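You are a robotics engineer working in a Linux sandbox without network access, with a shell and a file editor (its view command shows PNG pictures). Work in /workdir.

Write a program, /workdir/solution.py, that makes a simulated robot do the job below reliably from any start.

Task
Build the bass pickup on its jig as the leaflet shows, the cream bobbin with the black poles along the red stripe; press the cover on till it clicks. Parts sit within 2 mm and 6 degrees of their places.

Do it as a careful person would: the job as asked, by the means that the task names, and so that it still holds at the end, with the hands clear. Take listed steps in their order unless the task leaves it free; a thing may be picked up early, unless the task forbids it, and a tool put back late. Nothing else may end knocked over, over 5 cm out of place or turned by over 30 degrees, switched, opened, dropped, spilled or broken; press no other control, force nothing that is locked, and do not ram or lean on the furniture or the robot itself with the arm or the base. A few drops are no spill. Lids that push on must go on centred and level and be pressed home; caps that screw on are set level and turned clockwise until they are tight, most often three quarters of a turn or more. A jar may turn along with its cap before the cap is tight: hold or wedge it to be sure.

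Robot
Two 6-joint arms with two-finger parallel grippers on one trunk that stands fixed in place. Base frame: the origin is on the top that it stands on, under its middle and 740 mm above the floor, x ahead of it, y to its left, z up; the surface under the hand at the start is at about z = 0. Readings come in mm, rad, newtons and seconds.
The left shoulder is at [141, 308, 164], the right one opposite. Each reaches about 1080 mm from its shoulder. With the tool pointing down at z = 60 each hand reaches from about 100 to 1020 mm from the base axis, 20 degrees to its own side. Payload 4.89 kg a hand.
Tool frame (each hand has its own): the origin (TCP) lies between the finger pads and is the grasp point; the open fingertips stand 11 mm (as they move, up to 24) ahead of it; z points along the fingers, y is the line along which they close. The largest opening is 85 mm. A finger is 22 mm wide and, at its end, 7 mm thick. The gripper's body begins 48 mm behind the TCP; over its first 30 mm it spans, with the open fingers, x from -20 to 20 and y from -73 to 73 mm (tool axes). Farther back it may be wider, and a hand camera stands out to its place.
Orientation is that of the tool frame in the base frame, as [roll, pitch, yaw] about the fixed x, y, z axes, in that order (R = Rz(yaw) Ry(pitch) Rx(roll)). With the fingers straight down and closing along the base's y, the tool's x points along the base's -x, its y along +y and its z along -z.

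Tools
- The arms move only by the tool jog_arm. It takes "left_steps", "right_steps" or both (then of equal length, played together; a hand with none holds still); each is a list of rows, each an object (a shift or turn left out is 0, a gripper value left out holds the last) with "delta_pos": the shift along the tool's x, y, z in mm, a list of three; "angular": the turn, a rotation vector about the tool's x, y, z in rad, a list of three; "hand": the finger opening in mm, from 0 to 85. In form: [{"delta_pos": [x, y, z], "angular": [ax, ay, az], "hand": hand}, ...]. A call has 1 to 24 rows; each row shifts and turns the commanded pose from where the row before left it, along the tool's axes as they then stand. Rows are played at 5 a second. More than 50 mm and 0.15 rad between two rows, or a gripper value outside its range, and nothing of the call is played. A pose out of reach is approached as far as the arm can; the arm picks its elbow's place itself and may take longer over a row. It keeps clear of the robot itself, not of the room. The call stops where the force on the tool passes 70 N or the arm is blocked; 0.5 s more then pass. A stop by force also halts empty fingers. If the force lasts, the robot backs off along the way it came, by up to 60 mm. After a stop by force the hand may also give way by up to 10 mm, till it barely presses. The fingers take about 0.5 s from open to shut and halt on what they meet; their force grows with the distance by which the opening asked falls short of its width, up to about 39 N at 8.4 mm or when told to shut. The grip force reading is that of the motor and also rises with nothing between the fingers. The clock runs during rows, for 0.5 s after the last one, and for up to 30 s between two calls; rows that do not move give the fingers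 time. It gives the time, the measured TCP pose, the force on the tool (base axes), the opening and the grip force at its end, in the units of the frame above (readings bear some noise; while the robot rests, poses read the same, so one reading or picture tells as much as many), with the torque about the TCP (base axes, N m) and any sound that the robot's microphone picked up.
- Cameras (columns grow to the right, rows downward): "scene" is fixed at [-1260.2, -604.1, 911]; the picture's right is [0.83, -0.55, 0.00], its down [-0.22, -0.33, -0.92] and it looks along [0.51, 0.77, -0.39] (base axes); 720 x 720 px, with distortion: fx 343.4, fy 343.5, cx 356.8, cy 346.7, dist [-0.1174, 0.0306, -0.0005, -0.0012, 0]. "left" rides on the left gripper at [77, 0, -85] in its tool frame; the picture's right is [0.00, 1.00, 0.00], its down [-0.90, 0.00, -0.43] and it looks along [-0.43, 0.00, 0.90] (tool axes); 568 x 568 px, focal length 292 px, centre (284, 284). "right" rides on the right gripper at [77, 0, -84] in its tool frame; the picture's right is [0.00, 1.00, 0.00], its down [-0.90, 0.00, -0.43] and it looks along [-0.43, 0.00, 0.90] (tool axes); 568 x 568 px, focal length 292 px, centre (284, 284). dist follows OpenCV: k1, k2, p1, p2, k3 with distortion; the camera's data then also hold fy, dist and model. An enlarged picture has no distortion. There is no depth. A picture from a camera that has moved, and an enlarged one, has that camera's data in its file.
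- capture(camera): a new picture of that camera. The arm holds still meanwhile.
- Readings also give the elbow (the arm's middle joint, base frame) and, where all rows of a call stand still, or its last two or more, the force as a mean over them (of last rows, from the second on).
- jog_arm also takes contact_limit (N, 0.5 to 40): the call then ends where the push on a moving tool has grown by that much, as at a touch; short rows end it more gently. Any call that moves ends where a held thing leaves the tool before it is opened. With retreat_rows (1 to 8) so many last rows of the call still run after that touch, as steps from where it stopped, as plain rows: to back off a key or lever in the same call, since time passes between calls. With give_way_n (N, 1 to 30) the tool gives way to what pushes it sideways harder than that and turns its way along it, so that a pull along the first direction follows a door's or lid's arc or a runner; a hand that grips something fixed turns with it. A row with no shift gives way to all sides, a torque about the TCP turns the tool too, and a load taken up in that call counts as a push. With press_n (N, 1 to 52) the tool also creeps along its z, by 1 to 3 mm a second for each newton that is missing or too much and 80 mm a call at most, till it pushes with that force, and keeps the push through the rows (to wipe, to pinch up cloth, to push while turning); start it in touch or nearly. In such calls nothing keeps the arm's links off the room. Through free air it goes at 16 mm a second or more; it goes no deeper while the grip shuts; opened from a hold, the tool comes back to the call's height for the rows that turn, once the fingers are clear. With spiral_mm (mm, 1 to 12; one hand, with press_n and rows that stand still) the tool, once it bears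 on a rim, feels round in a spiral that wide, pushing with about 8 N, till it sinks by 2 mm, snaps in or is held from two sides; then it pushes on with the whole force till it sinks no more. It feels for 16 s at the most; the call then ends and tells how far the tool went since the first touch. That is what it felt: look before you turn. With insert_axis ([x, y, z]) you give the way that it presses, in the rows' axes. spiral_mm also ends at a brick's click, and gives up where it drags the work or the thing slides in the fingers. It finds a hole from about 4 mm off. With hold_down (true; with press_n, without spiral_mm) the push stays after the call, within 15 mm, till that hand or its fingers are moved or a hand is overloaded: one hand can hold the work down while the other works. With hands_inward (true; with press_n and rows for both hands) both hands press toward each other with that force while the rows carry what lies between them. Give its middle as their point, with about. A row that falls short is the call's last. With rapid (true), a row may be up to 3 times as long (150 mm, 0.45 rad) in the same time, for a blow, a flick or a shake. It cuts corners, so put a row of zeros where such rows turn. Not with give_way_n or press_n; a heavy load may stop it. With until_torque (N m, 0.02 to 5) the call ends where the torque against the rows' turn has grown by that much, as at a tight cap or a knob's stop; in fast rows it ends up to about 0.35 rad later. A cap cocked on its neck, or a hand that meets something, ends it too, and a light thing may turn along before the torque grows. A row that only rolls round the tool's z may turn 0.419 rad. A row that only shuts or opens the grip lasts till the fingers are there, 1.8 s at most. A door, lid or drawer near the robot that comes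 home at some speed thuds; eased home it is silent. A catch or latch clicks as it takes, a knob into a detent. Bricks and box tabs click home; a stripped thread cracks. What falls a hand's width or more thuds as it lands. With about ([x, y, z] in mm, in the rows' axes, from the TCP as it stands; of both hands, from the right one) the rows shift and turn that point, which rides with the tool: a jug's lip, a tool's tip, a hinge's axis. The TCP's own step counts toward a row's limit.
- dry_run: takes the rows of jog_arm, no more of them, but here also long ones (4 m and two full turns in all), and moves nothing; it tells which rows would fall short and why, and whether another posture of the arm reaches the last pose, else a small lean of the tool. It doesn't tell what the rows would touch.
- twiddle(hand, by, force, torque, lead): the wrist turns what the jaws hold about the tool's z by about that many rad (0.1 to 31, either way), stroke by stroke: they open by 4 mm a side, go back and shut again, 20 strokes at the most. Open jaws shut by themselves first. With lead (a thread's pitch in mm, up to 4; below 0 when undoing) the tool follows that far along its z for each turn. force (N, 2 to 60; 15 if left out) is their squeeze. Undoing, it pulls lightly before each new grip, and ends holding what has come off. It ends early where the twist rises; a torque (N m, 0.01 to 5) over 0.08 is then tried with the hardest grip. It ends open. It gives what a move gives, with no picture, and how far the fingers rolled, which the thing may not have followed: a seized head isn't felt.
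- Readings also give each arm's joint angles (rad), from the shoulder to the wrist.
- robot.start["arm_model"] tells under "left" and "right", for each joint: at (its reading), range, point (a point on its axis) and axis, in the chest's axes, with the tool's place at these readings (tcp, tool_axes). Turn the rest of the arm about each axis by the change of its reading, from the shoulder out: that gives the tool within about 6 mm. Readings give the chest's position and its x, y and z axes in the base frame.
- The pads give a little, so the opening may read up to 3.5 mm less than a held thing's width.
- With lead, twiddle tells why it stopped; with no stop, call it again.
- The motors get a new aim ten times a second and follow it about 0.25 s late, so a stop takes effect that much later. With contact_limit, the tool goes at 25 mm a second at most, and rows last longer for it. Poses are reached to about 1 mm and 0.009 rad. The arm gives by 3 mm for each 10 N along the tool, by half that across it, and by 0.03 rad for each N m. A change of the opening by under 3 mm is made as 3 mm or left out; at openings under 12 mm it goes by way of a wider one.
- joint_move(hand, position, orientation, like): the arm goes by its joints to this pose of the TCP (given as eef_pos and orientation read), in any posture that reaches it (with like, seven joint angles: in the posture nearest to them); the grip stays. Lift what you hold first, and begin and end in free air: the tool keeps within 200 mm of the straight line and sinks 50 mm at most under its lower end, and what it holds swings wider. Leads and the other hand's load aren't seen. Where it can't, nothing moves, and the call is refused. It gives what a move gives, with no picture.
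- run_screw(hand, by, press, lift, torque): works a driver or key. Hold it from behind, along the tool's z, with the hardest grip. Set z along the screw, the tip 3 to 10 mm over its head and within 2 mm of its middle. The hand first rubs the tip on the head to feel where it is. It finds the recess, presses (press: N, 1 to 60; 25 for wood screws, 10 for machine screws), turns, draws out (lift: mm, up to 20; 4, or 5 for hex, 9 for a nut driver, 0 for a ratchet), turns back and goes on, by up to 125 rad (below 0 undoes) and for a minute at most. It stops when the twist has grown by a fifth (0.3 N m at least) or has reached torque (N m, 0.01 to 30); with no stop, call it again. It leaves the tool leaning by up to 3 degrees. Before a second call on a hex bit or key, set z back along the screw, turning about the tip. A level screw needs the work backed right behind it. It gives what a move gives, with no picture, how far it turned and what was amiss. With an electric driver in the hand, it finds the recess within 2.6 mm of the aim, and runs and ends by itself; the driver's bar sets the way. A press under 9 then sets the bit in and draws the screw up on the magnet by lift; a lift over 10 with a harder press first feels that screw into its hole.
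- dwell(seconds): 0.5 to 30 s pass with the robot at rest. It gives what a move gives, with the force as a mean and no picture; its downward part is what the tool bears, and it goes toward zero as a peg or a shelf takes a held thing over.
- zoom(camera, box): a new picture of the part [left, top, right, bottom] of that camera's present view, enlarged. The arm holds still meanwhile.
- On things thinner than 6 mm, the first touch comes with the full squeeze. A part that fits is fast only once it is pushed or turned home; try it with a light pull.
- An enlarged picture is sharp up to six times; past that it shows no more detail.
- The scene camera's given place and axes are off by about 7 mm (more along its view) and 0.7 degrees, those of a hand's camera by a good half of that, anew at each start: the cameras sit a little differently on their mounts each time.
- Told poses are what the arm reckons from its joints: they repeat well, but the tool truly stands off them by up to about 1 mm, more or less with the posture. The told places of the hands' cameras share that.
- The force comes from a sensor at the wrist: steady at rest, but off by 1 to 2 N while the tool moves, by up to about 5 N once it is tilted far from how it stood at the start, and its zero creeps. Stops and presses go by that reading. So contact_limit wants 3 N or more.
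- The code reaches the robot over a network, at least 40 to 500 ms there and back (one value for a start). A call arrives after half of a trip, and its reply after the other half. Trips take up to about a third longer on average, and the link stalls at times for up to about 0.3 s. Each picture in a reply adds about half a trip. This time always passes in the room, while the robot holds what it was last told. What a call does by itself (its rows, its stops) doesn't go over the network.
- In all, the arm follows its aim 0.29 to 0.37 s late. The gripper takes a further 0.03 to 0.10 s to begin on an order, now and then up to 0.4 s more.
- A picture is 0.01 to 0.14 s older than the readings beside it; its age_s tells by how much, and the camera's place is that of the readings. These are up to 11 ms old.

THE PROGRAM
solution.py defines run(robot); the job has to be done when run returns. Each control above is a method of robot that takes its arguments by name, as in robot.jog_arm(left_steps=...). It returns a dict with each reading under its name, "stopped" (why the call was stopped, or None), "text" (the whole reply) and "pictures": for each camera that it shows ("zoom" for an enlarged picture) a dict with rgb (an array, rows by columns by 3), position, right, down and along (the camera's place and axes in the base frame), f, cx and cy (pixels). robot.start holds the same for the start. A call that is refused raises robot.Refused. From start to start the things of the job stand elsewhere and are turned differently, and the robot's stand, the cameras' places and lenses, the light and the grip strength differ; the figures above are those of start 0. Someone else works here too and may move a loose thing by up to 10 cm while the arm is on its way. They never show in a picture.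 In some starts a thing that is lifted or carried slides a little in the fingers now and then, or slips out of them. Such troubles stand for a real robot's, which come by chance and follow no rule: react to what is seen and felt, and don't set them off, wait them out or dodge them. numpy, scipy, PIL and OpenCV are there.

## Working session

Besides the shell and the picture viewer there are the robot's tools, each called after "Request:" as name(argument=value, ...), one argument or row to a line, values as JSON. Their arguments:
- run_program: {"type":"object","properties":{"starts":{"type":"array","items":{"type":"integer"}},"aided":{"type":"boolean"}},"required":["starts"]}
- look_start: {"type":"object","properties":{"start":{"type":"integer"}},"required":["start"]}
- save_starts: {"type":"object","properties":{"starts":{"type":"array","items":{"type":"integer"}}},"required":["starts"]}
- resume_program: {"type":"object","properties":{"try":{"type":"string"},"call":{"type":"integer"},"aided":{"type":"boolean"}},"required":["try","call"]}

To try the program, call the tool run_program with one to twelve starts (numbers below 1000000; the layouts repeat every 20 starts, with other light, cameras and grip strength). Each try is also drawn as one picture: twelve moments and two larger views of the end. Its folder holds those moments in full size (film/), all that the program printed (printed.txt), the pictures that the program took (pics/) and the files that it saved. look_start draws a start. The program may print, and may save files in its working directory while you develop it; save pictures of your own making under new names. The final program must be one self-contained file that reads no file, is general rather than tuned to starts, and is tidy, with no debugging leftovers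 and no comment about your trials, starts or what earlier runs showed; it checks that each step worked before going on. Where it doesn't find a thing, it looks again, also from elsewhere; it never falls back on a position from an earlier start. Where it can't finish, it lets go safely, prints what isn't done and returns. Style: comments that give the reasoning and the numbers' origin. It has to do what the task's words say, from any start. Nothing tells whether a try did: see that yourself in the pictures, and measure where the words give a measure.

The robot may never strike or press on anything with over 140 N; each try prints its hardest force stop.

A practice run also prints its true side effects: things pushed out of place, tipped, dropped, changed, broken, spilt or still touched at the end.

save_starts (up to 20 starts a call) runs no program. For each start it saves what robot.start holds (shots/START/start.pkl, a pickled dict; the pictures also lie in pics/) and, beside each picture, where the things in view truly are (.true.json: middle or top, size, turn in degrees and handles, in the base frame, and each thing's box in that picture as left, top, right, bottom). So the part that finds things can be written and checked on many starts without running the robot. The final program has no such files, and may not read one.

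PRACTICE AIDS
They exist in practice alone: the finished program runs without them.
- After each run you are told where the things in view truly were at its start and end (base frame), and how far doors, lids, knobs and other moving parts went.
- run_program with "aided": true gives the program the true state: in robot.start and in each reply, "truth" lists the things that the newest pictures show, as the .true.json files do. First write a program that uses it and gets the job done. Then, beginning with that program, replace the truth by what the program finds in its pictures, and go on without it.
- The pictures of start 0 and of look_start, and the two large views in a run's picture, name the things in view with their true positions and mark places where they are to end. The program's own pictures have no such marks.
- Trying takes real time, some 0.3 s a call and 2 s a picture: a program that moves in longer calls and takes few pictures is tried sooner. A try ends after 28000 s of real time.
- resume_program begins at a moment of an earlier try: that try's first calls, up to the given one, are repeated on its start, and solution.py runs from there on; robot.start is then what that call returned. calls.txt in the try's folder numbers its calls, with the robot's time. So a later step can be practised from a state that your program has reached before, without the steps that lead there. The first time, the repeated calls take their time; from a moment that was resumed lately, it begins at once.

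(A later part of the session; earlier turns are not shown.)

```bash
cd /workdir && sed -n 1,350p src/g_job.py
```

```text
# --------------------------------------------------------------------- job

HIGH = 390.0        # a hand at this height clears the leaflet (265) and all else on the table
TRAVEL = 120.0      # and at this one, everything on the board
HOVER = 60.0        # from this far back the hand looks at what it is going to take


class Job:
    def __init__(self, robot):
        self.arms = [Arm(robot, 'left'), Arm(robot, 'right')]
        self.active = None      # one arm works at a time, while the other is parked
        self.hold = None
        self.placed = None      # a part that was let go in its seat, and is not checked yet
        self.jig = None
        self.bench = None
        self.loose = []         # the things that lie about, as last seen
        self.built = []         # those that are in the pickup, one for each step done
        self.snapshot = None    # (arm, pose, view) of the pickup after the last step
        self.last_seen = None   # where a thing was before it went missing
        self.vacant = []        # places where a thing was expected and was not
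        self.failed = []        # (arm, pose) of the grasps that came to nothing

    # ---- moving about

    def park(self, arm):
        """Up and out to its own side, where it is out of the other arm's way."""
        place = np.array([430.0, arm.sign * 500.0, HIGH])
        here = arm.aim
        way = [Pose.of(*here[:2], HIGH, here[3]), Pose.of(*place, arm.heading(place))]
        if self.bench and arm is self.active:
            way = self.route(arm, Pose.of(300, arm.sign * 100, 260), arm.opening) or way[:1]
            way.append(Pose.of(*place, arm.heading(place)))
        arm.move(*way)

    def use(self, arm):
        if self.active is not arm:
            if self.active is not None:
                self.park(self.active)
            self.active = arm
            arm.move(Pose.of(300, arm.sign * 100, HIGH))
        return arm

    def obstacles(self, but=None):
        things = [thing for thing in self.loose + self.built if thing is not but]
        return ([self.bench.table, self.bench.board] + self.bench.fixtures
                + [box for thing in things for box in thing.boxes()]
                + [box for arm in self.arms for box in arm.foot])      # the rest of the robot is left to its dry run

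    def route(self, arm, goal, opening, height=TRAVEL):
        """Goals that lead up, across at this height and down, clear of everything and within
        reach, or None. The hand turns at the first of four places that has room for it."""
        up, over = (Pose([*pose.p[:2], max(pose.p[2], height)], pose.R) for pose in (arm.aimed, goal))
        hub = np.array([max(self.jig.p[0], 280), self.jig.p[1], max(up.p[2], over.p[2])])
        obstacles = self.obstacles()
        for way in ([], [Pose(up.p, over.R)], [Pose(over.p, up.R)], [Pose(hub, up.R), Pose(hub, over.R)]):
            goals = [up, *way, over, goal]
            hands = [Pose.of(*state) for state in arm.path(goals, step=30, turn=0.3)[1][1:]]
            if has_room(arm, hands, opening, obstacles) and arm.reaches(*goals):
                return goals
        return None

    def go(self, arm, goal, opening):
        """Take an empty hand to a pose. False if there is no way."""
        way = self.route(self.use(arm), goal, opening)
        if way:
            arm.move(*way, opening=opening)
        return bool(way)

    def carry(self, pose):
        """Take the held thing to a pose, just over all that stands about. False if there is no way."""
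        hold = self.hold
        tallest = max([JIG_TOP + PIN_HEIGHT] + [box.top for thing in self.built + self.loose for box in thing.boxes()])
        way = self.route(hold.arm, hold.hand_for(pose), hold.width, tallest + 12 + max(hold.reach, 28))
        if way:
            hold.arm.move(*way, step=30)
            hold.check()
        return bool(way)

    # ---- setting up

    def set_up(self):
        for arm in self.arms:
            self.park(arm)
        for arm in self.arms:
            for _ in range(3):
                with contextlib.suppress(Setback):
                    if self.spot_jig(self.use(arm)) and self.calibrate(arm):
                        break
            else:
                raise Unfinished('the %s camera could not be calibrated on the jig' % arm.side)
            with contextlib.suppress(Setback):
                self.search([(arm, station) for station in self.survey(arm)])
        with contextlib.suppress(Setback):
            self.search(self.stations())

    def spot_jig(self, arm):
        """Find the jig from high up, wherever it is."""
        for x, y in ((300, arm.sign * 100), (380, 0), (300, -arm.sign * 150), (300, arm.sign * 250)):
            arm.move(Pose([*arm.aim[:2], HIGH], arm.aimed.R), Pose.of(x, y, HIGH))
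            pose = find_jig(arm.look())
            if pose:
                self.move_jig(pose)
                return True
        return False

    def move_jig(self, pose):
        pose = Pose.of(*pose.p[:2], JIG_TOP, pose.yaw)
        for thing in self.built:
            thing.pose = pose @ self.jig.inverse() @ thing.pose
        self.jig = pose
        if self.bench:
            self.bench.put_jig(pose, sum(part.kind is COIL for part in self.built) == 2)

    def calibrate(self, arm):
        """Learn how the camera sits on the hand, and how high the fingertips really are."""
        # Places over the jig (x, y, z, yaw). Turning about the stripe shows the camera's
        # offset, the two heights its slant, and the steps along the stripe its roll.
        stations = ((70, -10, 130, math.pi / 2), (-70, -10, 130, math.pi / 2), (0, -15, 70, 0),
                    (0, -5, 70, math.pi / 2), (0, -15, 70, math.pi))
        views, hands = [], []
        for station in stations:
            arm.move(self.jig @ Pose.of(*station))
            views.append(arm.look(self.jig @ [0, STRIPE_Y, 0], 165))
            hands.append(arm.pose)
        found = calibrate(views)
        if found is None:
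            return False
        arm.correction = found[0]
        self.move_jig(found[1])
        self.bench = self.bench or Bench(self.jig)
        # Touch the jig's top with the fingertips.
        over = self.jig @ Pose.of(z=fingertip(12) + 4, yaw=math.pi)
        arm.move(over, opening=12)
        touched = arm.feel(over.shifted([0, 0, -8]))
        lift = JIG_TOP + fingertip(12) - arm.pose.p[2]
        arm.move(Pose.of(*arm.aim[:2], TRAVEL, arm.aim[3]))
        if not touched:
            return False
        # camera = hand + mount turned with the hand + a fixed shift
        system = np.vstack([np.hstack([hand.R, np.eye(3)[:, :2]]) for hand in hands])
        gaps = np.concatenate([view.told.p - hand.p for view, hand in zip(views, hands)])
        arm.bias = np.append(np.linalg.lstsq(system, gaps, rcond=None)[0][3:], lift)
        arm.aim[:3] += arm.bias
        mounts = [hand.shifted(arm.bias).inverse() @ view.told for view, hand in zip(views, hands)]
        arm.mount = Pose(np.mean([mount.p for mount in mounts], axis=0),
                         Rotation.from_matrix([mount.R for mount in mounts]).mean().as_matrix())
        arm.jig = self.jig  #dev
        return True

    # ---- knowing where things are

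    def lacks(self, kind):
        """Whether fewer loose things of a kind are known than are still needed, colour by colour."""
        needed = [step.light for step in STEPS[len(self.built):] if step.kind is kind]
        known = [thing for thing in self.loose if thing.kind is kind]
        return len(known) < len(needed) or any(
            sum(thing.may_be(light) for thing in known) < needed.count(light) for light in set(needed))

    def doubted(self, place):
        return any(np.linalg.norm((place - old)[:2]) < 12 for old in self.vacant)

    def is_new(self, place):
        return all(box.distance(place) > 3 for thing in self.loose + self.built for box in thing.boxes())

    def scan_flat(self, arm, wide, kind):
        # The pickup stays in sight, as the part may have been left or dropped on it.
        known = [thing for thing in self.loose if thing.kind is not POLE] + [part for part in self.built if part.kind is kind]
        known = [box for thing in known for box in thing.boxes()]
        for score, pose in flat_candidates(wide.without(known + [self.bench.leaflet]), kind):
            if score > 0.35 and self.lacks(kind):
                view = arm.look(pose.p, 150)
                share, pose = find_flat(view, self.bench, kind, pose, 8, 0.07)
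                print('  ', kind.name, '%.2f %.2f' % (score, share), six(pose))  #dev
                if share > kind.sure and self.is_new(pose @ [0, 0, kind.top]):
                    self.loose.append(Thing(kind, pose, view))

    def scan_poles(self, arm):
        hidden = self.bench.clutter + [box for thing in self.loose + self.built + self.arms for box in thing.boxes()]
        candidates, tried = [], []
        for side in (0.29, 0.71):   # the half of the picture that the fingers leave free, in two pieces
            candidates += pole_candidates(arm.zoom(side, 0.29, 0.58).without(hidden, 2.0), self.bench)
        for score, place in sorted(candidates, key=lambda found: -found[0])[:16]:
            if self.lacks(POLE) and all(np.linalg.norm(place - old) > 15 for old in tried):
                tried.append(place)
                view = arm.look(place, 60).without(hidden)
                sure, pose = find_pole(view, self.bench, place, 8)
                print('   pole %.2f %.2f' % (score, sure), six(pose), '%.2f' % pole_shade(view, pose))  #dev
                # Where a closer look has once found nothing, it takes more to be believed.
                if sure > POLE.sure + 0.15 * self.doubted(pose.p) and self.is_new(pose.p):
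                    self.loose.append(Thing(POLE, pose, view))

    def scan_pickup(self):
        """On the pickup, holes and poles would hide a dropped pole; it shows as a change from the last picture."""
        arm, hand, before = self.snapshot
        TAG[0] = 'deck'  #dev
        if self.go(arm, hand, 60):
            view = self.look_at_pickup(arm).unlike(before, DECK)
            sure, pose = find_pole(view, self.bench, np.append(self.jig.p[:2], DECK + 7), 70)
            print('   pole deck %.2f' % sure, six(pose), view.open.mean())  #dev
            if sure > 0.3:      # there is nothing left in this view that could be mistaken for it
                self.loose.append(Thing(POLE, pose, view))

    def survey(self, arm):
        """Places from which an arm sees the whole board, its own side of it, and the ground by the mast."""
        x, y = self.jig.p[:2]
        return [Pose.of(x + 60, y, HIGH), Pose.of(x + 60, y + arm.sign * 150, 260),
                Pose.of(215, arm.sign * 180, 260, pitch=0.44)]

    def stations(self):
        """(arm, place) to look from: around where a thing was last, then closely all over the table."""
        def looking_at(x, y, yaw):
            arm = self.active if self.active.sign * y > -200 else self.arms[int(y < 0)]
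            # Near the mast the hand keeps back and leans, so that the camera looks in.
            if x < 200:
                return arm, Pose.of(230, y, 190, yaw / 4, 0.44)
            return arm, Pose.of(x, y, 190, yaw) @ Pose.of(x=30)

        if self.last_seen is not None:
            for yaw in (0, math.pi / 2, -math.pi / 2):
                yield looking_at(*self.last_seen[:2], yaw)
        for arm in sorted(self.arms, key=lambda arm: arm is not self.active):
            for y in (0, 160, 320) if arm is self.active else (160, 320):
                for x in np.arange(self.jig.p[0] + 100, 60, -140):
                    yield looking_at(x, arm.sign * y, -arm.sign * 0.6)
            for station in self.survey(arm):
                yield arm, station

    def search(self, stations):
        """Look from one place after another, as long as something is lacking."""
        for arm, station in stations:
            kinds = [kind for kind in (LID, BASEPLATE, COIL, POLE) if self.lacks(kind)]
            if not kinds:
                break
            if not self.go(arm, station, 0):
                print('no way to', arm.side, six(station))  #dev
                continue
            print('scan', arm.side, six(station), [kind.name for kind in kinds])  #dev
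            TAG[0] = 'scan'  #dev
            wide = arm.look() if kinds != [POLE] else None
            for kind in kinds:
                if kind is not POLE:
                    self.scan_flat(arm, wide, kind)
                elif station.p[2] < HIGH:   # from up there a pole is too small
                    self.scan_poles(arm)

    def forget(self, thing):
        self.last_seen = thing.pose.p
        self.loose.remove(thing)

    def doubt(self, thing, trouble):
        """Give up on a thing that has been moved, or was only a shadow or an edge."""
        self.forget(thing)
        self.vacant.append(thing.pose.p)
        raise Setback(trouble)

    def see_again(self, arm, thing):
        """Renew a loose thing's pose from where the hand is."""
        TAG[0] = 'again'  #dev
        if thing.kind is POLE:
            # The bobbins cannot be blotted out under a pole that rests on them, so their holes are kept out of reach.
            on_pickup = thing.pose.p[2] > DECK
            others = [] if on_pickup else [other for other in self.loose + self.built if other is not thing]
            view = arm.look(thing.pose.p, 70).without([box for other in others for box in other.boxes()], 0.0)
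            score, pose = find_pole(view, self.bench, thing.pose.p, 3 if on_pickup else 15, thing.sight)
        else:
            view = arm.look(thing.pose @ [0, 0, 8], 140)
            score, pose = find_flat(view, self.bench, thing.kind, thing.pose, 12, 0.14)
        print('   again', thing.kind.name, '%.2f' % score, six(pose), 'by', (pose.p - thing.pose.p), '%.2f' % thing.kind.shade(view, pose) if thing.kind.shade else '')  #dev
        if score < thing.kind.sure - 0.07:      # less will do where it is expected, and in the hand's shadow
            self.doubt(thing, 'the %s is no longer where it was' % thing.kind.name)
        if thing.lying and pose.R[:, 2] @ thing.pose.R[:, 2] < 0:      # the end by which it is to be taken stays the same
            pose = pose @ Pose.of(roll=math.pi)
        thing.pose = pose
        thing.note_colour(view)
        return view

    def look_at_pickup(self, arm):
        return arm.look(self.jig @ [0, 0, 12], 165)

    def see_jig(self, view):
        """Follow the jig, and with it all that is built. False if it is not near its last place."""
        view = in_red(view.without([box for thing in self.built for box in thing.boxes()], 0.5))
        pose = refine([view], STRIPE_EDGES, self.jig, LEVEL, reach=3.0)
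        seen = support(view, STRIPE_EDGES, pose, least=0.1) > 0.6
        print('   jig', six(pose)[[0, 1, 3]], '%.2f' % support(view, STRIPE_EDGES, pose, least=0.1))  #dev
        if seen:
            self.move_jig(pose)
        return seen

    def see_built(self, view, thing):
        """Renew the pose of a flat part of the pickup, if it shows. Gives the share of its edges that do."""
        later = self.built[self.built.index(thing) + 1:]
        view = view.without([box for other in later for box in other.boxes()], 0.5)
        pose = refine([view], thing.kind.edges, thing.pose, 0.3 * LEVEL, reach=1.0)
        share = support(view, thing.kind.edges, pose, least=0.2)
        print('   built', thing.kind.name, '%.2f' % share, six(self.jig.inverse() @ pose)[[0, 1, 3]])  #dev
        if share > 0.6:
            thing.pose = Pose.of(*pose.p[:2], thing.pose.p[2], pose.yaw)
        return share

    def seat(self, step):
        hosts = [self.built[index].pose for index in step.hosts] or [self.jig]
        yaw = self.jig.yaw + np.mean([wrap(host.yaw - self.jig.yaw) for host in hosts])
        return Pose.of(*np.mean([host.p for host in hosts], axis=0), yaw) @ step.place

    # ---- picking up and setting aside

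    def feasible(self, arm, grasp, pose, obstacles):
        hand = pose @ grasp.hand
        return (has_room(arm, [hand @ Pose.of(z=z) for z in (0, 25, HOVER)], grasp.opening, obstacles)
                and has_room(arm, [hand], grasp.width, obstacles))

    def plan_grasp(self, thing, depth):
        """The best (arm, grasp) that has room and is within reach."""
        options = []
        for grasp in grasps_of(thing, thing.pose, depth):
            hand = thing.pose @ grasp.hand
            for arm in self.arms:
                wound = arm.winding(hand)
                across = max(0, -arm.sign * hand.p[1] - 120) / 20
                failed = sum(arm is other and np.linalg.norm(hand.p - old.p) < 15 and abs(wrap(hand.yaw - old.yaw)) < 0.6
                             for other, old in self.failed)
                if wound < 2.8:
                    options.append((grasp.cost + 0.3 * wound + across + 4 * (arm is not self.active) + 10 * failed, arm, grasp))
        obstacles, unreached = self.obstacles(but=thing), set()
        for _, arm, grasp in sorted(options, key=lambda option: option[0]):
            hand = thing.pose @ grasp.hand
            over, attitude = hand @ Pose.of(z=HOVER), (arm, *hand.R.round(2).flat)
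            if attitude not in unreached and self.feasible(arm, grasp, thing.pose, obstacles):
                if arm.reaches(Pose([*hand.p[:2], TRAVEL + 50], hand.R), over, hand) and self.go(arm, over, grasp.opening):
                    print('grasp', arm.side, six(hand), grasp.cost)  #dev
                    return arm, grasp
                unreached.add(attitude)
        # It, or what seems to be in the way, may have been moved since; the second time it is believed.
        if self.doubted(thing.pose.p):
            self.drag(thing)
        self.loose = [other for other in self.loose if other is thing or np.linalg.norm(other.pose.p - thing.pose.p) > 80]
        self.doubt(thing, 'there is no room to take the %s' % thing.kind.name)

    def pick(self, thing, step):
        for _ in range(3):
            before = thing.pose
            arm, grasp = self.plan_grasp(thing, step.depth)
            self.see_again(arm, thing)
            if thing.light != step.light:
                raise Setback('this %s has the other colour' % thing.kind.name)
            change = before.inverse() @ thing.pose
            if np.linalg.norm(change.p) < 6 and change.tilt < 0.3 and self.feasible(
```

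```bash
cd /workdir && sed -n 351,700p src/g_job.py; cat x_dev.py x_e9.py trouble.sh
```

```text
                    arm, grasp, thing.pose, self.obstacles(but=thing)):
                break
        else:
            raise Setback('the %s does not stay put' % thing.kind.name)
        self.failed.append((arm, thing.pose @ grasp.hand))      # until the fingers have it
        arm.move(thing.pose @ grasp.hand @ Pose.of(z=22))
        before = thing.pose
        view = self.see_again(arm, thing)
        if (before.inverse() @ thing.pose).tilt > 0.3 or thing.light != step.light:
            raise Setback('the %s is not as it looked from afar' % thing.kind.name)
        hand = thing.pose @ grasp.hand
        if thing.kind is COIL:
            thing.pose = thing.pose @ Pose.of(yaw=math.pi * (copper_end(view, thing.pose) > 0))
        arm.move(hand @ Pose.of(z=14))
        # A touch on the way down means that something is under a finger; in the last 2 mm it is the ground.
        if arm.feel(hand, limit=4, step=3) and (hand.inverse() @ arm.pose).p[2] > 2:
            self.doubt(thing, 'something is in the way of the fingers')
        error = (hand.inverse() @ arm.pose).p[2]
        if abs(error) > 0.6:
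            arm.follow([arm.aimed @ Pose.of(z=-error)])
        print('   at grasp', six(hand.inverse() @ arm.pose), arm.force)  #dev
        if not thing.kind.size[1] - 2.5 < arm.grip(0) < grasp.width + 2.5:
            arm.grip(grasp.opening)
            self.doubt(thing, 'the fingers missed the %s' % thing.kind.name)
        self.forget(thing)
        self.failed.pop()
        self.hold = Hold(arm, thing)
        # Straight up at first, since the hand may be nearly flat; then back the way it came.
        arm.move(hand.shifted([0, 0, 6]), (hand @ Pose.of(z=25)).shifted([0, 0, 6]), step=15)
        self.hold.check()

    def drag(self, thing):
        """Draw a thing 25 mm toward the open, with the shut fingertips on its top."""
        arm, obstacles, body = self.active, self.obstacles(but=thing), thing.boxes()[0]
        points = body.lattice((5, 3, 2))
        walls = [box for box in obstacles if box.top > points[:, 2].min() + 2]

        def openness(shift):
            room = np.min([box.distance(points + part * shift) for box in walls for part in (0.5, 1)], axis=0)
            return np.minimum(room, 30).mean() - 100 * max(0, -room.min())

        shift = max(arc(0, 0, 0, 25, 16)[:, :3], key=openness)
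        hands = [Pose.of(*(body.pose.p + ahead * shift)[:2], body.top + fingertip(0), yaw)
                 for ahead in (0, 0.15) for yaw in TURNS]
        for hand in sorted(hands, key=arm.winding):
            if has_room(arm, [hand, hand.shifted(shift)], 0, obstacles) and self.go(arm, hand.shifted([0, 0, 10]), 0):
                print('drag', six(hand), shift)  #dev
                if arm.feel(hand.shifted([0, 0, -5])):
                    pressed = arm.aimed.shifted([0, 0, -4 * GIVE])
                    arm.follow([pressed, pressed.shifted(shift)], step=4, contact_limit=15)
                    print('   dragged', six(arm.pose), arm.force, arm.reading['stopped'])  #dev
                arm.follow([arm.aimed.shifted([0, 0, 15])], step=5)
                return

    def free_places(self, radius):
        """Places on level ground with nothing within the radius, the nearest to the jig and the hand first."""
        places = [self.bench.frame @ [x, y, 0] for x in range(-330, 331, 30) for y in range(-180, 151, 30)]
        obstacles = self.obstacles()[2:]
        for place in sorted(places, key=lambda at: np.linalg.norm(at - self.jig.p) + np.linalg.norm(at - self.active.pose.p)):
            place[2] = self.bench.ground(place)
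            if (place[0] > 240 and min(box.distance(place + [0, 0, 5]) for box in obstacles) > radius
                    and abs(self.bench.board.distance(place * [1, 1, 0] - [0, 0, 20])) > min(radius, 19.9)):
                yield place

    def set_aside(self):
        """Put the held thing down where there is room to take it in a better way: a pole on its foot
        if the hand can turn it so, or else lying where a steep grasp has room."""
        hold = self.hold
        arm, thing = hold.arm, hold.thing
        attitude = Pose.of(z=POLE.top * hold.endwise)
        if thing.lying and not hold.endwise:
            attitude = Pose([0, 0, POLE_RADIUS], thing.pose.R)
        obstacles = self.obstacles()

        def handy(pose):
            plain = [grasp for grasp in grasps_of(thing, pose, DEPTH) if grasp.cost == 0]
            plain.sort(key=lambda grasp: arm.winding(pose @ grasp.hand))
            return any(self.feasible(arm, grasp, pose, obstacles) and arm.reaches(pose @ grasp.hand) for grasp in plain[:2])

        for place in self.free_places(25 if thing.kind is POLE else 70):
            poses = [Pose.of(*place, yaw) @ attitude for yaw in TURNS]
            for pose in sorted(poses, key=lambda pose: abs(arm.state(hold.hand_for(pose))[3] - arm.aim[3])):
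                hand = hold.hand_for(pose)
                if (has_room(arm, [hand.shifted([0, 0, 2]), hand @ Pose.of(z=40)], hold.width + 8, obstacles)
                        and handy(pose) and arm.reaches(hand) and self.carry(pose.shifted([0, 0, 10]))):
                    print('aside', six(pose), six(hand))  #dev
                    arm.feel(hand.shifted([0, 0, -4]))
                    hold.check()
                    self.let_go(25)
                    # A standing pole has no front, and is always given the base's axes.
                    thing.pose, thing.sight = Pose.of(*pose.p) if hold.endwise else pose, None
                    del thing.shades[:-1]
                    self.loose.append(thing)
                    return
        raise Unfinished('there is no free place for the %s' % thing.kind.name)

    def let_go(self, rise):
        arm, width, self.hold = self.hold.arm, self.hold.width, None
        arm.grip(width + 8)
        arm.move(arm.aimed.shifted([0, 0, 2]) @ Pose.of(z=rise), step=15)

    # ---- putting in

    def see_both(self, step):
        """The held part and its seat, in one picture where possible, so that the camera's errors cancel."""
        hold = self.hold
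        arm, thing = hold.arm, hold.thing
        TAG[0] = 'held'  #dev
        view = whole = self.look_at_pickup(arm)
        if thing.kind is POLE:
            view = arm.look(hold.pose @ [0, 0, -POLE.top], 65)
        if not hold.see(view):
            return False
        held = thing.boxes(view.hand @ hold.inside)
        if not self.see_jig(whole.without(held)):
            if not (self.spot_jig(arm) and self.carry(hold.pose)):
                raise Unfinished('the jig is not in sight')
            return False
        for index in step.hosts:
            self.see_built(view.without(held), self.built[index])
        return True

    def aim_at(self, step):
        """The held part's pose on its seat. Of the two ways round, bobbins lie as in the leaflet, with
        the winding showing at the left end; the other parts go the way that winds the wrist less."""
        hold, seat = self.hold, self.seat(step)
        ways = [seat] if step.kind is COIL else [seat, seat @ Pose.of(yaw=math.pi)]
        return min(ways, key=lambda way: hold.arm.winding(hold.hand_for(way)))

    def lower(self, step, shift):
        """One try to bring the held part past its rim. Tells whether it is in."""
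        hold, seat = self.hold, self.aim_at(step).shifted(shift)
        arm = hold.arm

        def hand(height, x=0.0, y=0.0):
            return hold.hand_for(seat.shifted([x, y, height]))

        def height():
            return hold.pose.p[2] - seat.p[2]

        def rub(top, radius):
            """The play is about 0.5 mm, as much as the arm's own error. So the part is rubbed round twice
            while it sinks 1.5 mm, which makes 4 N on a rim: more would turn it in the fingers."""
            arm.follow([hand(top + 0.3 - 1.8 * i / 16, *point[:2])
                        for i, point in enumerate(arc(0, 0, 0, radius, 17, sweep=4.25 * math.pi))] + [hand(top - 1.5)])
            print('   rubbed', six(seat.inverse() @ hold.pose)[:3], arm.force)  #dev

        def push():
            """A chamfer stops it only for a moment, so it is pushed again as long as that gains something."""
            last = rim + 0.2
            while arm.feel(hand(bottom - 1.2), limit=4) and bottom + 1.2 < height() < last - 0.4:
                last = height()
                print('   stop', six(seat.inverse() @ hold.pose)[:3], arm.force)  #dev

        # It cannot go lower than its seat, nor than where the fingertips land on something.
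        bottom = max(0.0, JIG_TOP + step.under + fingertip(hold.width) - hand(0).p[2])
        rim, before = step.entry, arm.force[2]
        if arm.feel(hand(rim + 1)):     # a touch sooner than expected
            if step.kind is POLE:
                hold.felt(height() - rim)
        elif step.kind is POLE:
            push()
            if height() > rim - 2.5:
                rub(height(), 0.5)
                push()
        else:
            rub(rim, 0.7)
            if arm.force[2] - before < 2.5 or height() < rim - 1:
                push()
        hold.check()
        inside = height() < rim - 1.5
        print('   lowered', six(seat.inverse() @ hold.pose)[:3], arm.force, 'bottom %.1f' % bottom, 'in' if inside else 'BLOCKED')  #dev
        if not inside:
            arm.move(arm.aimed.shifted([0, 0, 5]), step=3)
        return inside

    def insert(self, step):
        """Bring the held part into its seat. False if it will not go."""
        hold = self.hold
        if not self.carry(self.aim_at(step).shifted([0, 0, step.entry + 12])):
            return False
        if not self.see_both(step):
            return False
        for attempt in range(7):
            hold.arm.move(hold.hand_for(self.aim_at(step).shifted([0, 0, step.entry + 3.5])), step=10)
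            hold.check()
            if not self.see_both(step):
                return False
            # From the third try on it aims a little aside, each time another way.
            shift = (attempt > 1) * 0.6 * np.array([math.cos(2.4 * attempt), math.sin(2.4 * attempt), 0])
            hold.arm.move(hold.hand_for(self.aim_at(step).shifted(shift + [0, 0, step.entry + 3])))
            if self.lower(step, shift):
                return True
        return False

    def press_home(self, arm, step):
        """Press the middle of a part that was let go. Gives how much its top then stands too high."""
        # Shut fingers fit between the poles; on the cover they bear on both its sides, outside of them.
        opening = 38 if step.kind is LID else 0
        seat = self.seat(step)
        yaw = seat.yaw + math.pi * round(wrap(arm.aim[3] - seat.yaw) / math.pi)
        home = Pose.of(*seat.p[:2], seat.p[2] + step.kind.top + fingertip(opening), yaw)
        arm.move(home.shifted([0, 0, step.entry + 5]), opening=opening)
        arm.feel(home.shifted([0, 0, -3]), step=1.5)

        def proud():
            return arm.pose.p[2] - home.p[2]

        print('   touch %.1f' % proud())  #dev
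        # The cover waits 2 mm up on its catches. What stands higher has an edge on a rim, and is rubbed off it.
        loose = 2.8 if step.kind is LID else 1.0
        for radius in (0.0,) if step.kind is POLE else (0.8, 1.4, 2.0):
            if proud() > loose:
                arm.rub(radius, 5)
                print('   rub %.1f' % proud(), arm.force)  #dev
        if step.kind is LID and proud() < loose:
            arm.press_till_click(42)        # push fits take up to 30 N
        height = proud()
        # What both fingertips bear on counts as held, so the robot ends the move as they leave it.
        arm.follow([home.shifted([0, 0, 10])], step=5)
        arm.move(home.shifted([0, 0, 30]))
        return height

    def confirm(self, step):
        """Count the part that was let go as built, if it feels and looks so."""
        arm, thing = self.active, self.placed
        proud = self.press_home(arm, step)
        thing.pose, self.placed = self.seat(step), None
        self.built.append(thing)
        TAG[0] = 'set'  #dev
        arm.grip(60)
        view = self.look_at_pickup(arm)
        self.see_jig(view)
        shown = [self.see_built(view, part) for part in (self.built[1:3] if step.kind is POLE else [thing])]
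        print('   proud %.1f' % proud, shown, arm.clicked)  #dev
        home = arm.clicked if step.kind is LID else abs(proud) < 1.5
        if home and (step.kind is POLE or shown[0] > 0.5):
            self.snapshot = arm, arm.aimed, view
            return
        self.built.pop()
        self.last_seen = thing.pose.p
        if home and step.kind is LID:       # to take it again would lift the whole pickup off the jig
            raise Unfinished('the cover has clicked, but is not seen in its seat')
        raise Setback('the %s is not in its seat' % step.name)

    # ---- the job

    def choose(self, step):
        for again in (False, True):
            if again:   # what is known may be out of date
                self.loose, self.vacant = [thing for thing in self.loose if thing.kind is not step.kind], []
                self.search(self.stations())
            things = [thing for thing in self.loose if thing.kind is step.kind and thing.may_be(step.light)]
            if things:
                return min(things, key=lambda thing: (
                    thing.light != step.light, thing.failures, np.linalg.norm(thing.pose.p - self.active.pose.p)))
        raise Unfinished('no %s can be found' % step.name)

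    def do(self, step):
        if self.placed:
            return self.confirm(step)
        thing = self.choose(step)
        thing.failures += 1
        for _ in range(5):
            self.pick(thing, step)
            self.active.clicked = False
            if self.hold.inside.tilt < 0.2 and self.insert(step):
                self.placed = thing
                self.let_go(step.entry + 5)
                return self.confirm(step)
            self.set_aside()
        raise Setback('the %s will not go in' % step.name)

    def recover(self, step):
        """Get the hand empty and away, and find what has gone missing."""
        arm = self.active
        if self.hold and self.hold.kept:
            arm.move(arm.aimed @ Pose.of(z=15))
            self.set_aside()
        elif self.hold:
            self.last_seen = self.hold.pose.p
            # What slipped out right over its seat may well have fallen into it.
            if np.linalg.norm((self.last_seen - self.seat(step).p)[:2]) < 4:
                self.placed = self.hold.thing
            self.hold = None
        if arm.aim[2] < 90:
            arm.move(arm.aimed @ Pose.of(z=40))
        if not self.placed:
            if step.kind is POLE and self.lacks(POLE):
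                self.scan_pickup()
            self.search(self.stations())

    def build(self):
        self.set_up()
        setbacks = 0
        while len(self.built) < len(STEPS):
            step = STEPS[len(self.built)]
            print('STEP', len(self.built), step.name, self.active.reading['clock'])  #dev
            try:
                if setbacks:
                    self.recover(step)
                self.do(step)
                setbacks = 0
            except Setback as trouble:
                print('%s; trying again' % trouble)
                setbacks += 1
                if setbacks > 8:
                    raise Unfinished(trouble)

    def clear_away(self):
        """Put down what is still held, and take the hand away."""
        if self.hold and self.hold.kept:
            self.set_aside()
        if self.active:
            self.park(self.active)


def run(robot):
    robot = Spy(robot)  #dev
    job = Job(robot)
    for work in (job.build, job.clear_away):
        try:
            work()
        except (Unfinished, Setback, robot.Refused) as trouble:
            print('Stopped: %s' % trouble)
    info(job)  #dev
    left = [step.name for step in STEPS[len(job.built):]]
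    print('Not done: ' + ', '.join(left) if left else 'The pickup is built.')


# ---- dev only
import pickle
np.set_printoptions(precision=2, suppress=True, linewidth=170)
LOG = []
class Spy:
    def __init__(s, robot):
        s.r = robot; s.start = robot.start; s.Refused = robot.Refused; s.truth = {}; s.pic = None; s.n = 0; s.last = robot.start
    def __getattr__(s, k):
        f = getattr(s.r, k)
        def g(**kw):
            if s.n == 1300:
                s.n += 1; raise Unfinished('dev call limit')
            r = f(**kw); s.n += 1
            if k in ('jog_arm', 'dwell'): s.last = r
            if k in ('zoom', 'capture'):
                h = kw['camera']; p = dict(r['pictures']['zoom' if k == 'zoom' else h]); t = r.get('truth')
                t = t['things'] if isinstance(t, dict) else t
                p.update(hand=h, eef=s.last.get(h + '_eef_pos'), ori=s.last.get(h + '_orientation'), opening=s.last.get(h + '_opening'), truth=t, tag=TAG[0], call=s.n)
                p['rgb'] = cv2.imencode('.png', np.asarray(p['rgb'], np.uint8))[1]; LOG.append(p); s.things = t; print('      pic', len(LOG) - 1, TAG[0])
            return r
        return g
TAG = ['']
def save(): pickle.dump(LOG, open('log.pkl', 'wb'))
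import warnings; warnings.simplefilter("ignore")
def six(p):
    return np.r_[p.p, np.degrees(Rotation.from_matrix(p.R).as_euler('ZYX'))]
def info(job):
    LOG.append(dict(tag='info', cal={a.side: dict(correction=a.correction, jig=(a.jig.p, a.jig.R), mount=(a.mount.p, a.mount.R), bias=a.bias) for a in job.arms if hasattr(a, 'jig')})); save()
def say(r, h):
    print('   ', r['clock'], r[h+'_eef_pos'], r[h+'_force'], r[h+'_opening'], r['stopped'], [l for l in r['text'].split('\n') if not any(l.startswith(k) for k in ('left', 'right', 'clock', 'chest', 'head pan', 'stopped'))])
def tr(robot, *names):
    for t in robot.things or []:
        if any(n in t['name'] for n in names): print('    truth', t['name'], t['centre'], t['yaw'], t['tilt'], t['foot_top_z'])

import builtins
_OUT = []
def print(*a, **k):
    line = ' '.join(str(x) for x in a); _OUT.append(line)
    open('dev.txt', 'a').write(line + '\n')
    if not line.startswith((' ', 'scan', 'grasp', 'STEP', 'aside', 'drag', 'no way')): builtins.print(line)


import random
def run(robot):
    robot = Spy(robot)
    job = Job(robot); job.set_up()
    def truth_near(p, name):
        t = min((t for t in robot.things if name in t['name'] and not (name == 'pole' and abs(t['centre'][2] - 41) < 1.1 and t['tilt'] < 3)), key=lambda t: np.linalg.norm(t['centre'] - p), default=None)
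        return t and (t['centre'], t['yaw'], t['tilt'])
    insert = job.insert; left = [0]
    def dropper(step):
        if step.kind is not POLE or not left[0]: return insert(step)
        left[0] -= 1
        r = random.choice([1.5, 3, 20, 20])
        to = job.aim_at(step); to = to.shifted([*np.random.uniform(-r, r, 2), step.entry + random.choice([4, 12, 16])])
        if r == 20: to.p[:2] = job.jig.p[:2] + np.random.uniform(-1, 1, 2) * [24, 42]
        job.carry(to); arm = job.active
        arm.grip(20); arm.grip(0)
        TAG[0] = 'dropped'; job.look_at_pickup(arm)
        print('DROP', np.round(job.jig.inverse() @ to.p), truth_near(job.jig.p, 'pole'))
        job.hold.check()
        job.set_aside(); raise Setback('caught again')
    job.insert = dropper
    setbacks, last = 0, -1
    try:
        while len(job.built) < 11:
            step = STEPS[len(job.built)]
            if len(job.built) != last: last = len(job.built); left[0] = 1
            print('STEP', len(job.built), step.name, job.active.reading['clock'])
            try:
                if setbacks: job.recover(step)
                job.do(step); setbacks = 0
            except Setback as trouble:
                print('%s; trying again' % trouble); setbacks += 1
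                if setbacks > 6: break
    except Unfinished as e: print('Stopped', e)
    print('built', len(job.built))
    info(job)
#!/bin/bash
for d in "$@"; do echo "== $d"; awk '/ pic /{p=$2;next} /^STEP/{st=$2} /^ +move/ && !/stopped/{next} {h2=h1;h1=h0;h0=$0} /trying again|^Stopped/{print "  ["st" p"p"] " h2; print "        " h1; print "        " h0} /rub |BLOCKED|no way|proud (-?[1-9])/{print "  ["st" p"p"] "$0}' runs/$d/dev.txt | cut -c1-150; done
```

```bash
cd /workdir && cat > final.sh <<'EOF'
#!/bin/bash
# the final, self-contained build: no dev lines
cd /workdir; cat src/[a-w]_*.py | grep -v '#dev$' > solution.py; python3 -m py_compile solution.py && (python3 -m pyflakes solution.py 2>/dev/null || true); awk 'length > 120 {print FILENAME": "FNR": "length}' solution.py; wc -l solution.py
EOF
chmod +x final.sh; ./final.sh; ./trouble.sh 029_start105 029_start109 | head -150
```

```text
solution.py: 482: 127
solution.py: 673: 123
solution.py: 939: 121
solution.py: 966: 124
solution.py: 1025: 124
solution.py: 1308: 126
solution.py: 1403: 122
solution.py: 1451: 121
solution.py: 1454: 128
solution.py: 1460: 123
solution.py: 1466: 122
solution.py: 1533: 126
solution.py: 1552: 124
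1790 solution.py
== 029_start105
  [3 p51]    at grasp [ 0.02 -0.67  0.    0.01  0.13 -0.09] [-0.2 -0.2  0.5]
        DROP [30. 10. 40.] ([357.0, 52.0, 14.0], 93.0, 90)
        the pole slipped out; trying again
  [4 p66]    at grasp [-0.14 -0.31 -0.4   0.13 -0.11  0.09] [ 0.  -0.2  0.1]
        DROP [-8. 14. 36.] ([317.0, 88.0, 50.0], -111.0, 90)
        the pole slipped out; trying again
  [4 p66]    rub 4.7 [-1.2  0.6  5.8]
  [4 p67]    proud 4.7 [0.9692307692307692, 0.9693877551020408] False
  [4 p67]    built bobbin 0.97 [ 0.37 12.42  0.13]
           proud 4.7 [0.9692307692307692, 0.9693877551020408] False
        the silver pole is not in its seat; trying again
  [5 p84]    at grasp [-0.17 -0.41 -0.1  -0.07  0.12  0.28] [-0.3 -0.3 -0.2]
        DROP [28. 19. 28.] ([317.0, 79.0, 41.0], 124.0, 180)
        the pole slipped out; trying again
  [6 p96]    at grasp [ 0.15 -0.16 -0.1  -0.41  0.01 -0.19] [-0.4 -0.6 -0.4]
        DROP [34.  7. 40.] ([317.0, 79.0, 41.0], 124.0, 180)
        the pole slipped out; trying again
  [7 p107]    at grasp [ 0.69 -0.3  -0.2  -0.3   0.02 -0.21] [-0.4 -0.2  0. ]
        DROP [-33.  -6.  37.] ([317.0, 79.0, 41.0], 124.0, 180)
        the pole slipped out; trying again
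  [8 p122]    at grasp [ 0.46 -0.02 -0.3  -0.18  0.01  0.11] [-0.5 -1.1 -0.2]
        DROP [37. -3. 36.] ([317.0, 79.0, 41.0], 124.0, 180)
        the pole slipped out; trying again
  [9 p133]    at grasp [ 0.29 -0.39  0.2  -0.22  0.13  0.1 ] [-0.4 -1.   0.3]
        DROP [-13.   8.  36.] ([317.0, 79.0, 41.0], 124.0, 180)
        the pole slipped out; trying again
  [9 p134] STEP 9 black pole 780.0
           pole deck 0.73 [299.79  85.63  49.75 166.32  90.    -0.01] 0.030447207895258878
        there is no room to take the pole; trying again
  [9 p135] drag [297.69  82.46  79.02 -45.     0.     0.  ] [-13.89 -20.79   0.  ]
           dragged [284.28  61.27  77.27 -44.72  -0.17   0.09] [ 0.   0.  -0.1] None
        there is no room to take the pole; trying again
  [9 p136] drag [297.33  82.66  79.02 -45.     0.     0.  ] [-13.89 -20.79   0.  ]
           dragged [284.08  62.07  77.17 -45.07  -0.23  -0.03] [ 0.3 -0.6 -0.3] None
        there is no room to take the pole; trying again
  [9 p137] drag [299.11  88.43  79.02 -45.     0.     0.  ] [-4.88 24.52  0.  ]
           dragged [294.28 112.87  77.07 -45.01   0.     0.09] [-1.1 -0.3 -0.3] None
        there is no room to take the pole; trying again
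  [10 p148] grasp left [294.72 103.23  79.77 -22.5    0.     0.  ] 0.0
           again pole 0.39 [297.91 100.28  49.75  80.42  90.   -18.03] by [ 3.19 -2.95 -3.75] 1.09
        the pole is no longer where it was; trying again
  [10 p218] grasp right [ 575.63 -205.63   35.63   90.    -25.21   -0.  ] 14.4
           again pole 0.48 [ 588.23 -189.49    4.75  150.61   90.     89.85] by [12.6  11.02 -3.75] 1.98
        this pole has the other colour; trying again
  [10 p443]    pole 0.37 0.41 [ -82.77   22.66    4.75  -43.65   90.   -132.91] 1.24
           pole 0.31 0.30 [-84.98  71.69   4.75  90.16  90.     0.07] 1.16
        Stopped no black pole can be found
== 029_start109
  [2 p44]    at grasp [-0.33 -0.18  0.18 -0.11  0.12  0.09] [-0.4  0.6  0.5]
              move [0. 0. 0.] [0. 0. 0.] stopped in row 5 (left hand): the held thing left the tool; the commanded pose is now the measured one
        stopped in row 5 (left hand): the held thing left the tool; the commanded pose is now the measured one; trying again
  [3 p54]    at grasp [ 0.16  0.57 -0.2   0.2   0.12 -0.1 ] [-0.2  0.6  0.1]
        DROP [-27.  11.  28.] ([234.0, -4.0, 18.0], 80.0, 0)
        the pole slipped out; trying again
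  [4 p58]    at grasp [ 0.62  0.41  0.5   0.16 -0.11 -0.03] [0.  0.6 0.2]
        DROP [-10.  10.  28.] ([320.0, 79.0, 50.0], -176.0, 21)
        the pole slipped out; trying again
  [4 p58]    rub 8.7 [0.  0.4 4.7]
  [4 p59]    proud 8.7 [0.9, 0.8979591836734694] False
  [4 p59]    built bobbin 0.90 [ 0.66 12.14 -0.21]
           proud 8.7 [0.9, 0.8979591836734694] False
        the silver pole is not in its seat; trying again
  [4 p61] grasp left [317.6   85.81  79.77 -22.5   -0.     0.  ] 0.0
           again pole 0.44 [316.19  83.02  49.75  89.04  90.    -0.01] by [-1.41 -2.79 -3.75] -0.64
        this pole has the other colour; trying again
  [4 p67]    lowered [ 3.07  0.12 12.98] [-0.2  0.6  1. ] bottom 6.6 BLOCKED
  [4 p69]    lowered [-0.21  0.94 13.11] [-0.8  0.7  1.4] bottom 2.9 BLOCKED
  [4 p71]    lowered [ 0.15  0.41 13.14] [-0.1  0.4  1.5] bottom 3.0 BLOCKED
  [4 p73]    lowered [ 0.26  0.33 13.36] [-0.3  0.7  1.5] bottom 3.2 BLOCKED
  [4 p75]    lowered [-0.17  0.87 13.09] [-0.5  0.8  1.9] bottom 3.1 BLOCKED
  [4 p77]    lowered [-0.4   0.03 13.67] [-0.4  1.   1.6] bottom 3.3 BLOCKED
  [4 p79]    lowered [ 0.3   0.17 13.55] [0.  0.5 1.8] bottom 3.4 BLOCKED
  [4 p85]    lowered [ 2.74  0.54 12.99] [-0.4  0.5  1.6] bottom 6.9 BLOCKED
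  [4 p87]    lowered [ 0.27  0.48 13.23] [-0.3  0.   1.2] bottom 3.2 BLOCKED
  [4 p89]    lowered [ 0.22  0.29 13.23] [0.3 0.2 1.1] bottom 3.3 BLOCKED
  [4 p91]    lowered [ 0.32  0.43 13.44] [-0.1  0.6  1.3] bottom 3.4 BLOCKED
  [4 p93]    lowered [-0.21  0.25 13.44] [-0.4  0.7  1.3] bottom 3.5 BLOCKED
  [4 p95]    lowered [ 0.04  0.43 13.63] [-0.9  0.6  1.5] bottom 3.6 BLOCKED
  [4 p97]    lowered [ 0.19  0.85 13.55] [-0.2  0.3  1.4] bottom 3.7 BLOCKED
  [4 p103]    lowered [ 2.39 -0.06 12.96] [0.3 0.5 1.9] bottom 6.6 BLOCKED
  [4 p105]    lowered [ 0.26  0.36 12.91] [-0.2  1.1  1.4] bottom 2.7 BLOCKED
  [4 p107]    lowered [-0.11  0.3  12.89] [-0.5  0.5  1.4] bottom 2.8 BLOCKED
  [4 p109]    lowered [ 0.12  0.79 13.44] [-0.8  0.4  2.4] bottom 3.3 BLOCKED
  [4 p111]    lowered [-0.29  0.03 13.34] [-0.4  0.5  1.4] bottom 3.0 BLOCKED
  [4 p113]    lowered [ 0.27  0.17 13.45] [-0.6  1.   1.5] bottom 3.0 BLOCKED
  [4 p115]    lowered [-0.36  0.45 13.16] [-0.2  0.5  1.2] bottom 3.0 BLOCKED
  [4 p121]    lowered [ 2.72  0.19 12.98] [-0.1  1.   1.4] bottom 6.9 BLOCKED
  [4 p123]    lowered [ 0.15  0.27 12.92] [-0.3  0.7  1.9] bottom 3.2 BLOCKED
  [4 p125]    lowered [ 0.39 -0.17 13.21] [0.3 0.9 1.4] bottom 3.3 BLOCKED
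  [4 p127]    lowered [ 0.69 -0.27 13.29] [-0.6  0.7  1.2] bottom 3.4 BLOCKED
  [4 p129]    lowered [ 0.44  0.22 13.48] [-0.4  0.8  2. ] bottom 3.5 BLOCKED
  [4 p131]    lowered [ 0.02  0.21 13.45] [-0.2  0.7  1.7] bottom 3.6 BLOCKED
  [4 p133]    lowered [-0.04  0.46 13.57] [-0.1  0.2  1.4] bottom 3.7 BLOCKED
  [4 p139]    lowered [ 2.33  0.6  12.97] [-0.3  0.6  1.7] bottom 6.9 BLOCKED
  [4 p141]    lowered [ 0.3   0.93 12.94] [0.  0.9 1.3] bottom 3.1 BLOCKED
  [4 p143]    lowered [ 0.4   0.67 13.07] [-0.4  0.4  1.1] bottom 3.3 BLOCKED
  [4 p145]    lowered [-0.2   0.45 13.15] [-0.1  0.5  1.2] bottom 3.4 BLOCKED
  [4 p147]    lowered [-0.01  0.36 13.34] [-0.5  0.8  1.2] bottom 3.4 BLOCKED
  [4 p149]    lowered [-0.31  0.75 13.36] [-0.3 -0.1  1.3] bottom 3.5 BLOCKED
  [4 p151]    lowered [-0.32  0.68 13.46] [-0.1  0.5  1.5] bottom 3.6 BLOCKED
  [4 p151]    lowered [-0.32  0.68 13.46] [-0.1  0.5  1.5] bottom 3.6 BLOCKED
        aside [395.18  67.95  17.5  -90.     0.     0.  ] [395.35  70.39  47.12 -90.    -0.83   0.22]
        the silver pole will not go in; trying again
  [4 p157]    lowered [ 3.03  0.54 12.98] [-0.2  0.5  1.3] bottom 7.1 BLOCKED
  [4 p159]    lowered [-0.26  0.1  13.34] [ 0.2 -0.2  1.4] bottom 3.3 BLOCKED
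  [4 p161]    lowered [-0.32  0.67 13.34] [-0.2  0.5  1.7] bottom 3.4 BLOCKED
  [4 p163]    lowered [ 0.19  0.42 13.64] [-0.3  0.6  0.5] bottom 3.5 BLOCKED
  [4 p165]    lowered [ 0.65 -0.05 13.44] [0.  1.1 1.3] bottom 3.6 BLOCKED
  [4 p167]    lowered [ 0.17 -0.21 13.55] [0.3 0.5 1.8] bottom 3.7 BLOCKED
  [4 p169]    lowered [-0.12  0.04 13.93] [-0.1  0.7  1.4] bottom 3.8 BLOCKED
  [4 p175]    lowered [ 2.87 -0.08 12.99] [-0.2  0.6  1.1] bottom 6.8 BLOCKED
  [4 p177]    lowered [-0.15  0.67 12.81] [0.2 0.7 0.9] bottom 2.9 BLOCKED
  [4 p179]    lowered [ 0.3   0.24 12.89] [-0.2  0.5  1.2] bottom 3.0 BLOCKED
  [4 p181]    lowered [ 0.36  0.2  13.02] [0.  0.2 1.6] bottom 3.1 BLOCKED
  [4 p183]    lowered [-0.48  0.3  13.04] [0.2 0.3 1.4] bottom 3.0 BLOCKED
  [4 p185]    lowered [ 0.59  0.4  13.16] [0.1 1.  0.9] bottom 3.2 BLOCKED
  [4 p187]    lowered [ 0.03  0.22 13.4 ] [-0.5  1.   1.2] bottom 3.3 BLOCKED
  [4 p193]    lowered [ 2.74  0.56 12.97] [-0.3  0.4  1.6] bottom 7.1 BLOCKED
  [4 p195]    lowered [-0.11  0.27 12.92] [0.  0.3 1.4] bottom 3.3 BLOCKED
  [4 p197]    lowered [ 0.35  0.35 13.  ] [0.7 0.3 1.2] bottom 3.4 BLOCKED
  [4 p199]    lowered [ 0.4   0.35 13.17] [0.1 0.4 1.5] bottom 3.5 BLOCKED
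  [4 p201]    lowered [ 0.28  0.38 13.34] [-0.1  0.7  1.5] bottom 3.4 BLOCKED
  [4 p203]    lowered [-0.22  0.34 13.23] [0.3 0.8 1.3] bottom 3.6 BLOCKED
  [4 p205]    lowered [ 0.63  0.6  13.41] [0.4 0.2 1.1] bottom 3.6 BLOCKED
  [4 p211]    lowered [ 2.92  0.52 13.  ] [-0.1  0.5  1.7] bottom 6.7 BLOCKED
  [4 p213]    lowered [ 0.33 -0.01 12.97] [0.3 0.4 1.3] bottom 2.9 BLOCKED
  [4 p215]    lowered [ 0.21  0.24 13.15] [0.  0.  1.4] bottom 3.0 BLOCKED
  [4 p217]    lowered [-0.04  0.09 13.16] [-0.3  0.6  1.7] bottom 3.1 BLOCKED
  [4 p219]    lowered [-0.19  0.54 13.27] [-0.3  0.3  0.8] bottom 3.2 BLOCKED
  [4 p221]    lowered [-0.54  0.72 13.37] [-0.1  0.3  1.3] bottom 3.3 BLOCKED
  [4 p223]    lowered [ 0.05  0.68 13.77] [-0.2  0.   1.2] bottom 3.4 BLOCKED
  [4 p229]    lowered [ 2.63  0.38 12.98] [0.1 0.7 1.6] bottom 7.0 BLOCKED
  [4 p231]    lowered [ 0.16  0.23 13.11] [0.  0.4 1.7] bottom 3.4 BLOCKED
  [4 p233]    lowered [ 0.18 -0.02 13.24] [-0.4  0.5  1.2] bottom 3.3 BLOCKED
  [4 p235]    lowered [-0.42  0.05 13.  ] [-0.1  0.5  2. ] bottom 3.3 BLOCKED
  [4 p237]    lowered [ 0.46  0.56 13.07] [-0.1  0.7  1.3] bottom 3.3 BLOCKED
  [4 p239]    lowered [-0.03  0.58 13.14] [-0.2  1.   1.4] bottom 3.3 BLOCKED
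  [4 p241]    lowered [ 0.02 -0.05 13.11] [-0.6  0.7  1.7] bottom 3.2 BLOCKED
  [4 p241]    lowered [ 0.02 -0.05 13.11] [-0.6  0.7  1.7] bottom 3.2 BLOCKED
        aside [395.22  97.95  17.5  -90.     0.     0.  ] [394.96 103.54  47.56 -90.13  -5.38   1.16]
        the silver pole will not go in; trying again
  [4 p247]    lowered [ 2.74  0.26 12.97] [-0.1  1.1  1.8] bottom 7.0 BLOCKED
  [4 p249]    lowered [ 0.13  0.5  13.11] [-0.1  0.6  1.6] bottom 3.2 BLOCKED
  [4 p251]    lowered [ 0.01  0.18 13.19] [-0.4  0.7  1.4] bottom 3.3 BLOCKED
  [4 p253]    lowered [ 0.4   0.21 13.42] [-0.2  0.6  1.2] bottom 3.4 BLOCKED
  [4 p255]    lowered [-0.19  0.72 13.3 ] [0.  0.4 1.7] bottom 3.4 BLOCKED
  [4 p257]    lowered [ 0.67  0.63 13.48] [-0.4  0.9  1.1] bottom 3.5 BLOCKED
  [4 p259]    lowered [ 0.12  0.64 13.53] [-0.8  1.4  1.5] bottom 3.6 BLOCKED
  [4 p265]    lowered [ 2.95  0.2  12.97] [-0.5  0.7  1.6] bottom 6.9 BLOCKED
```

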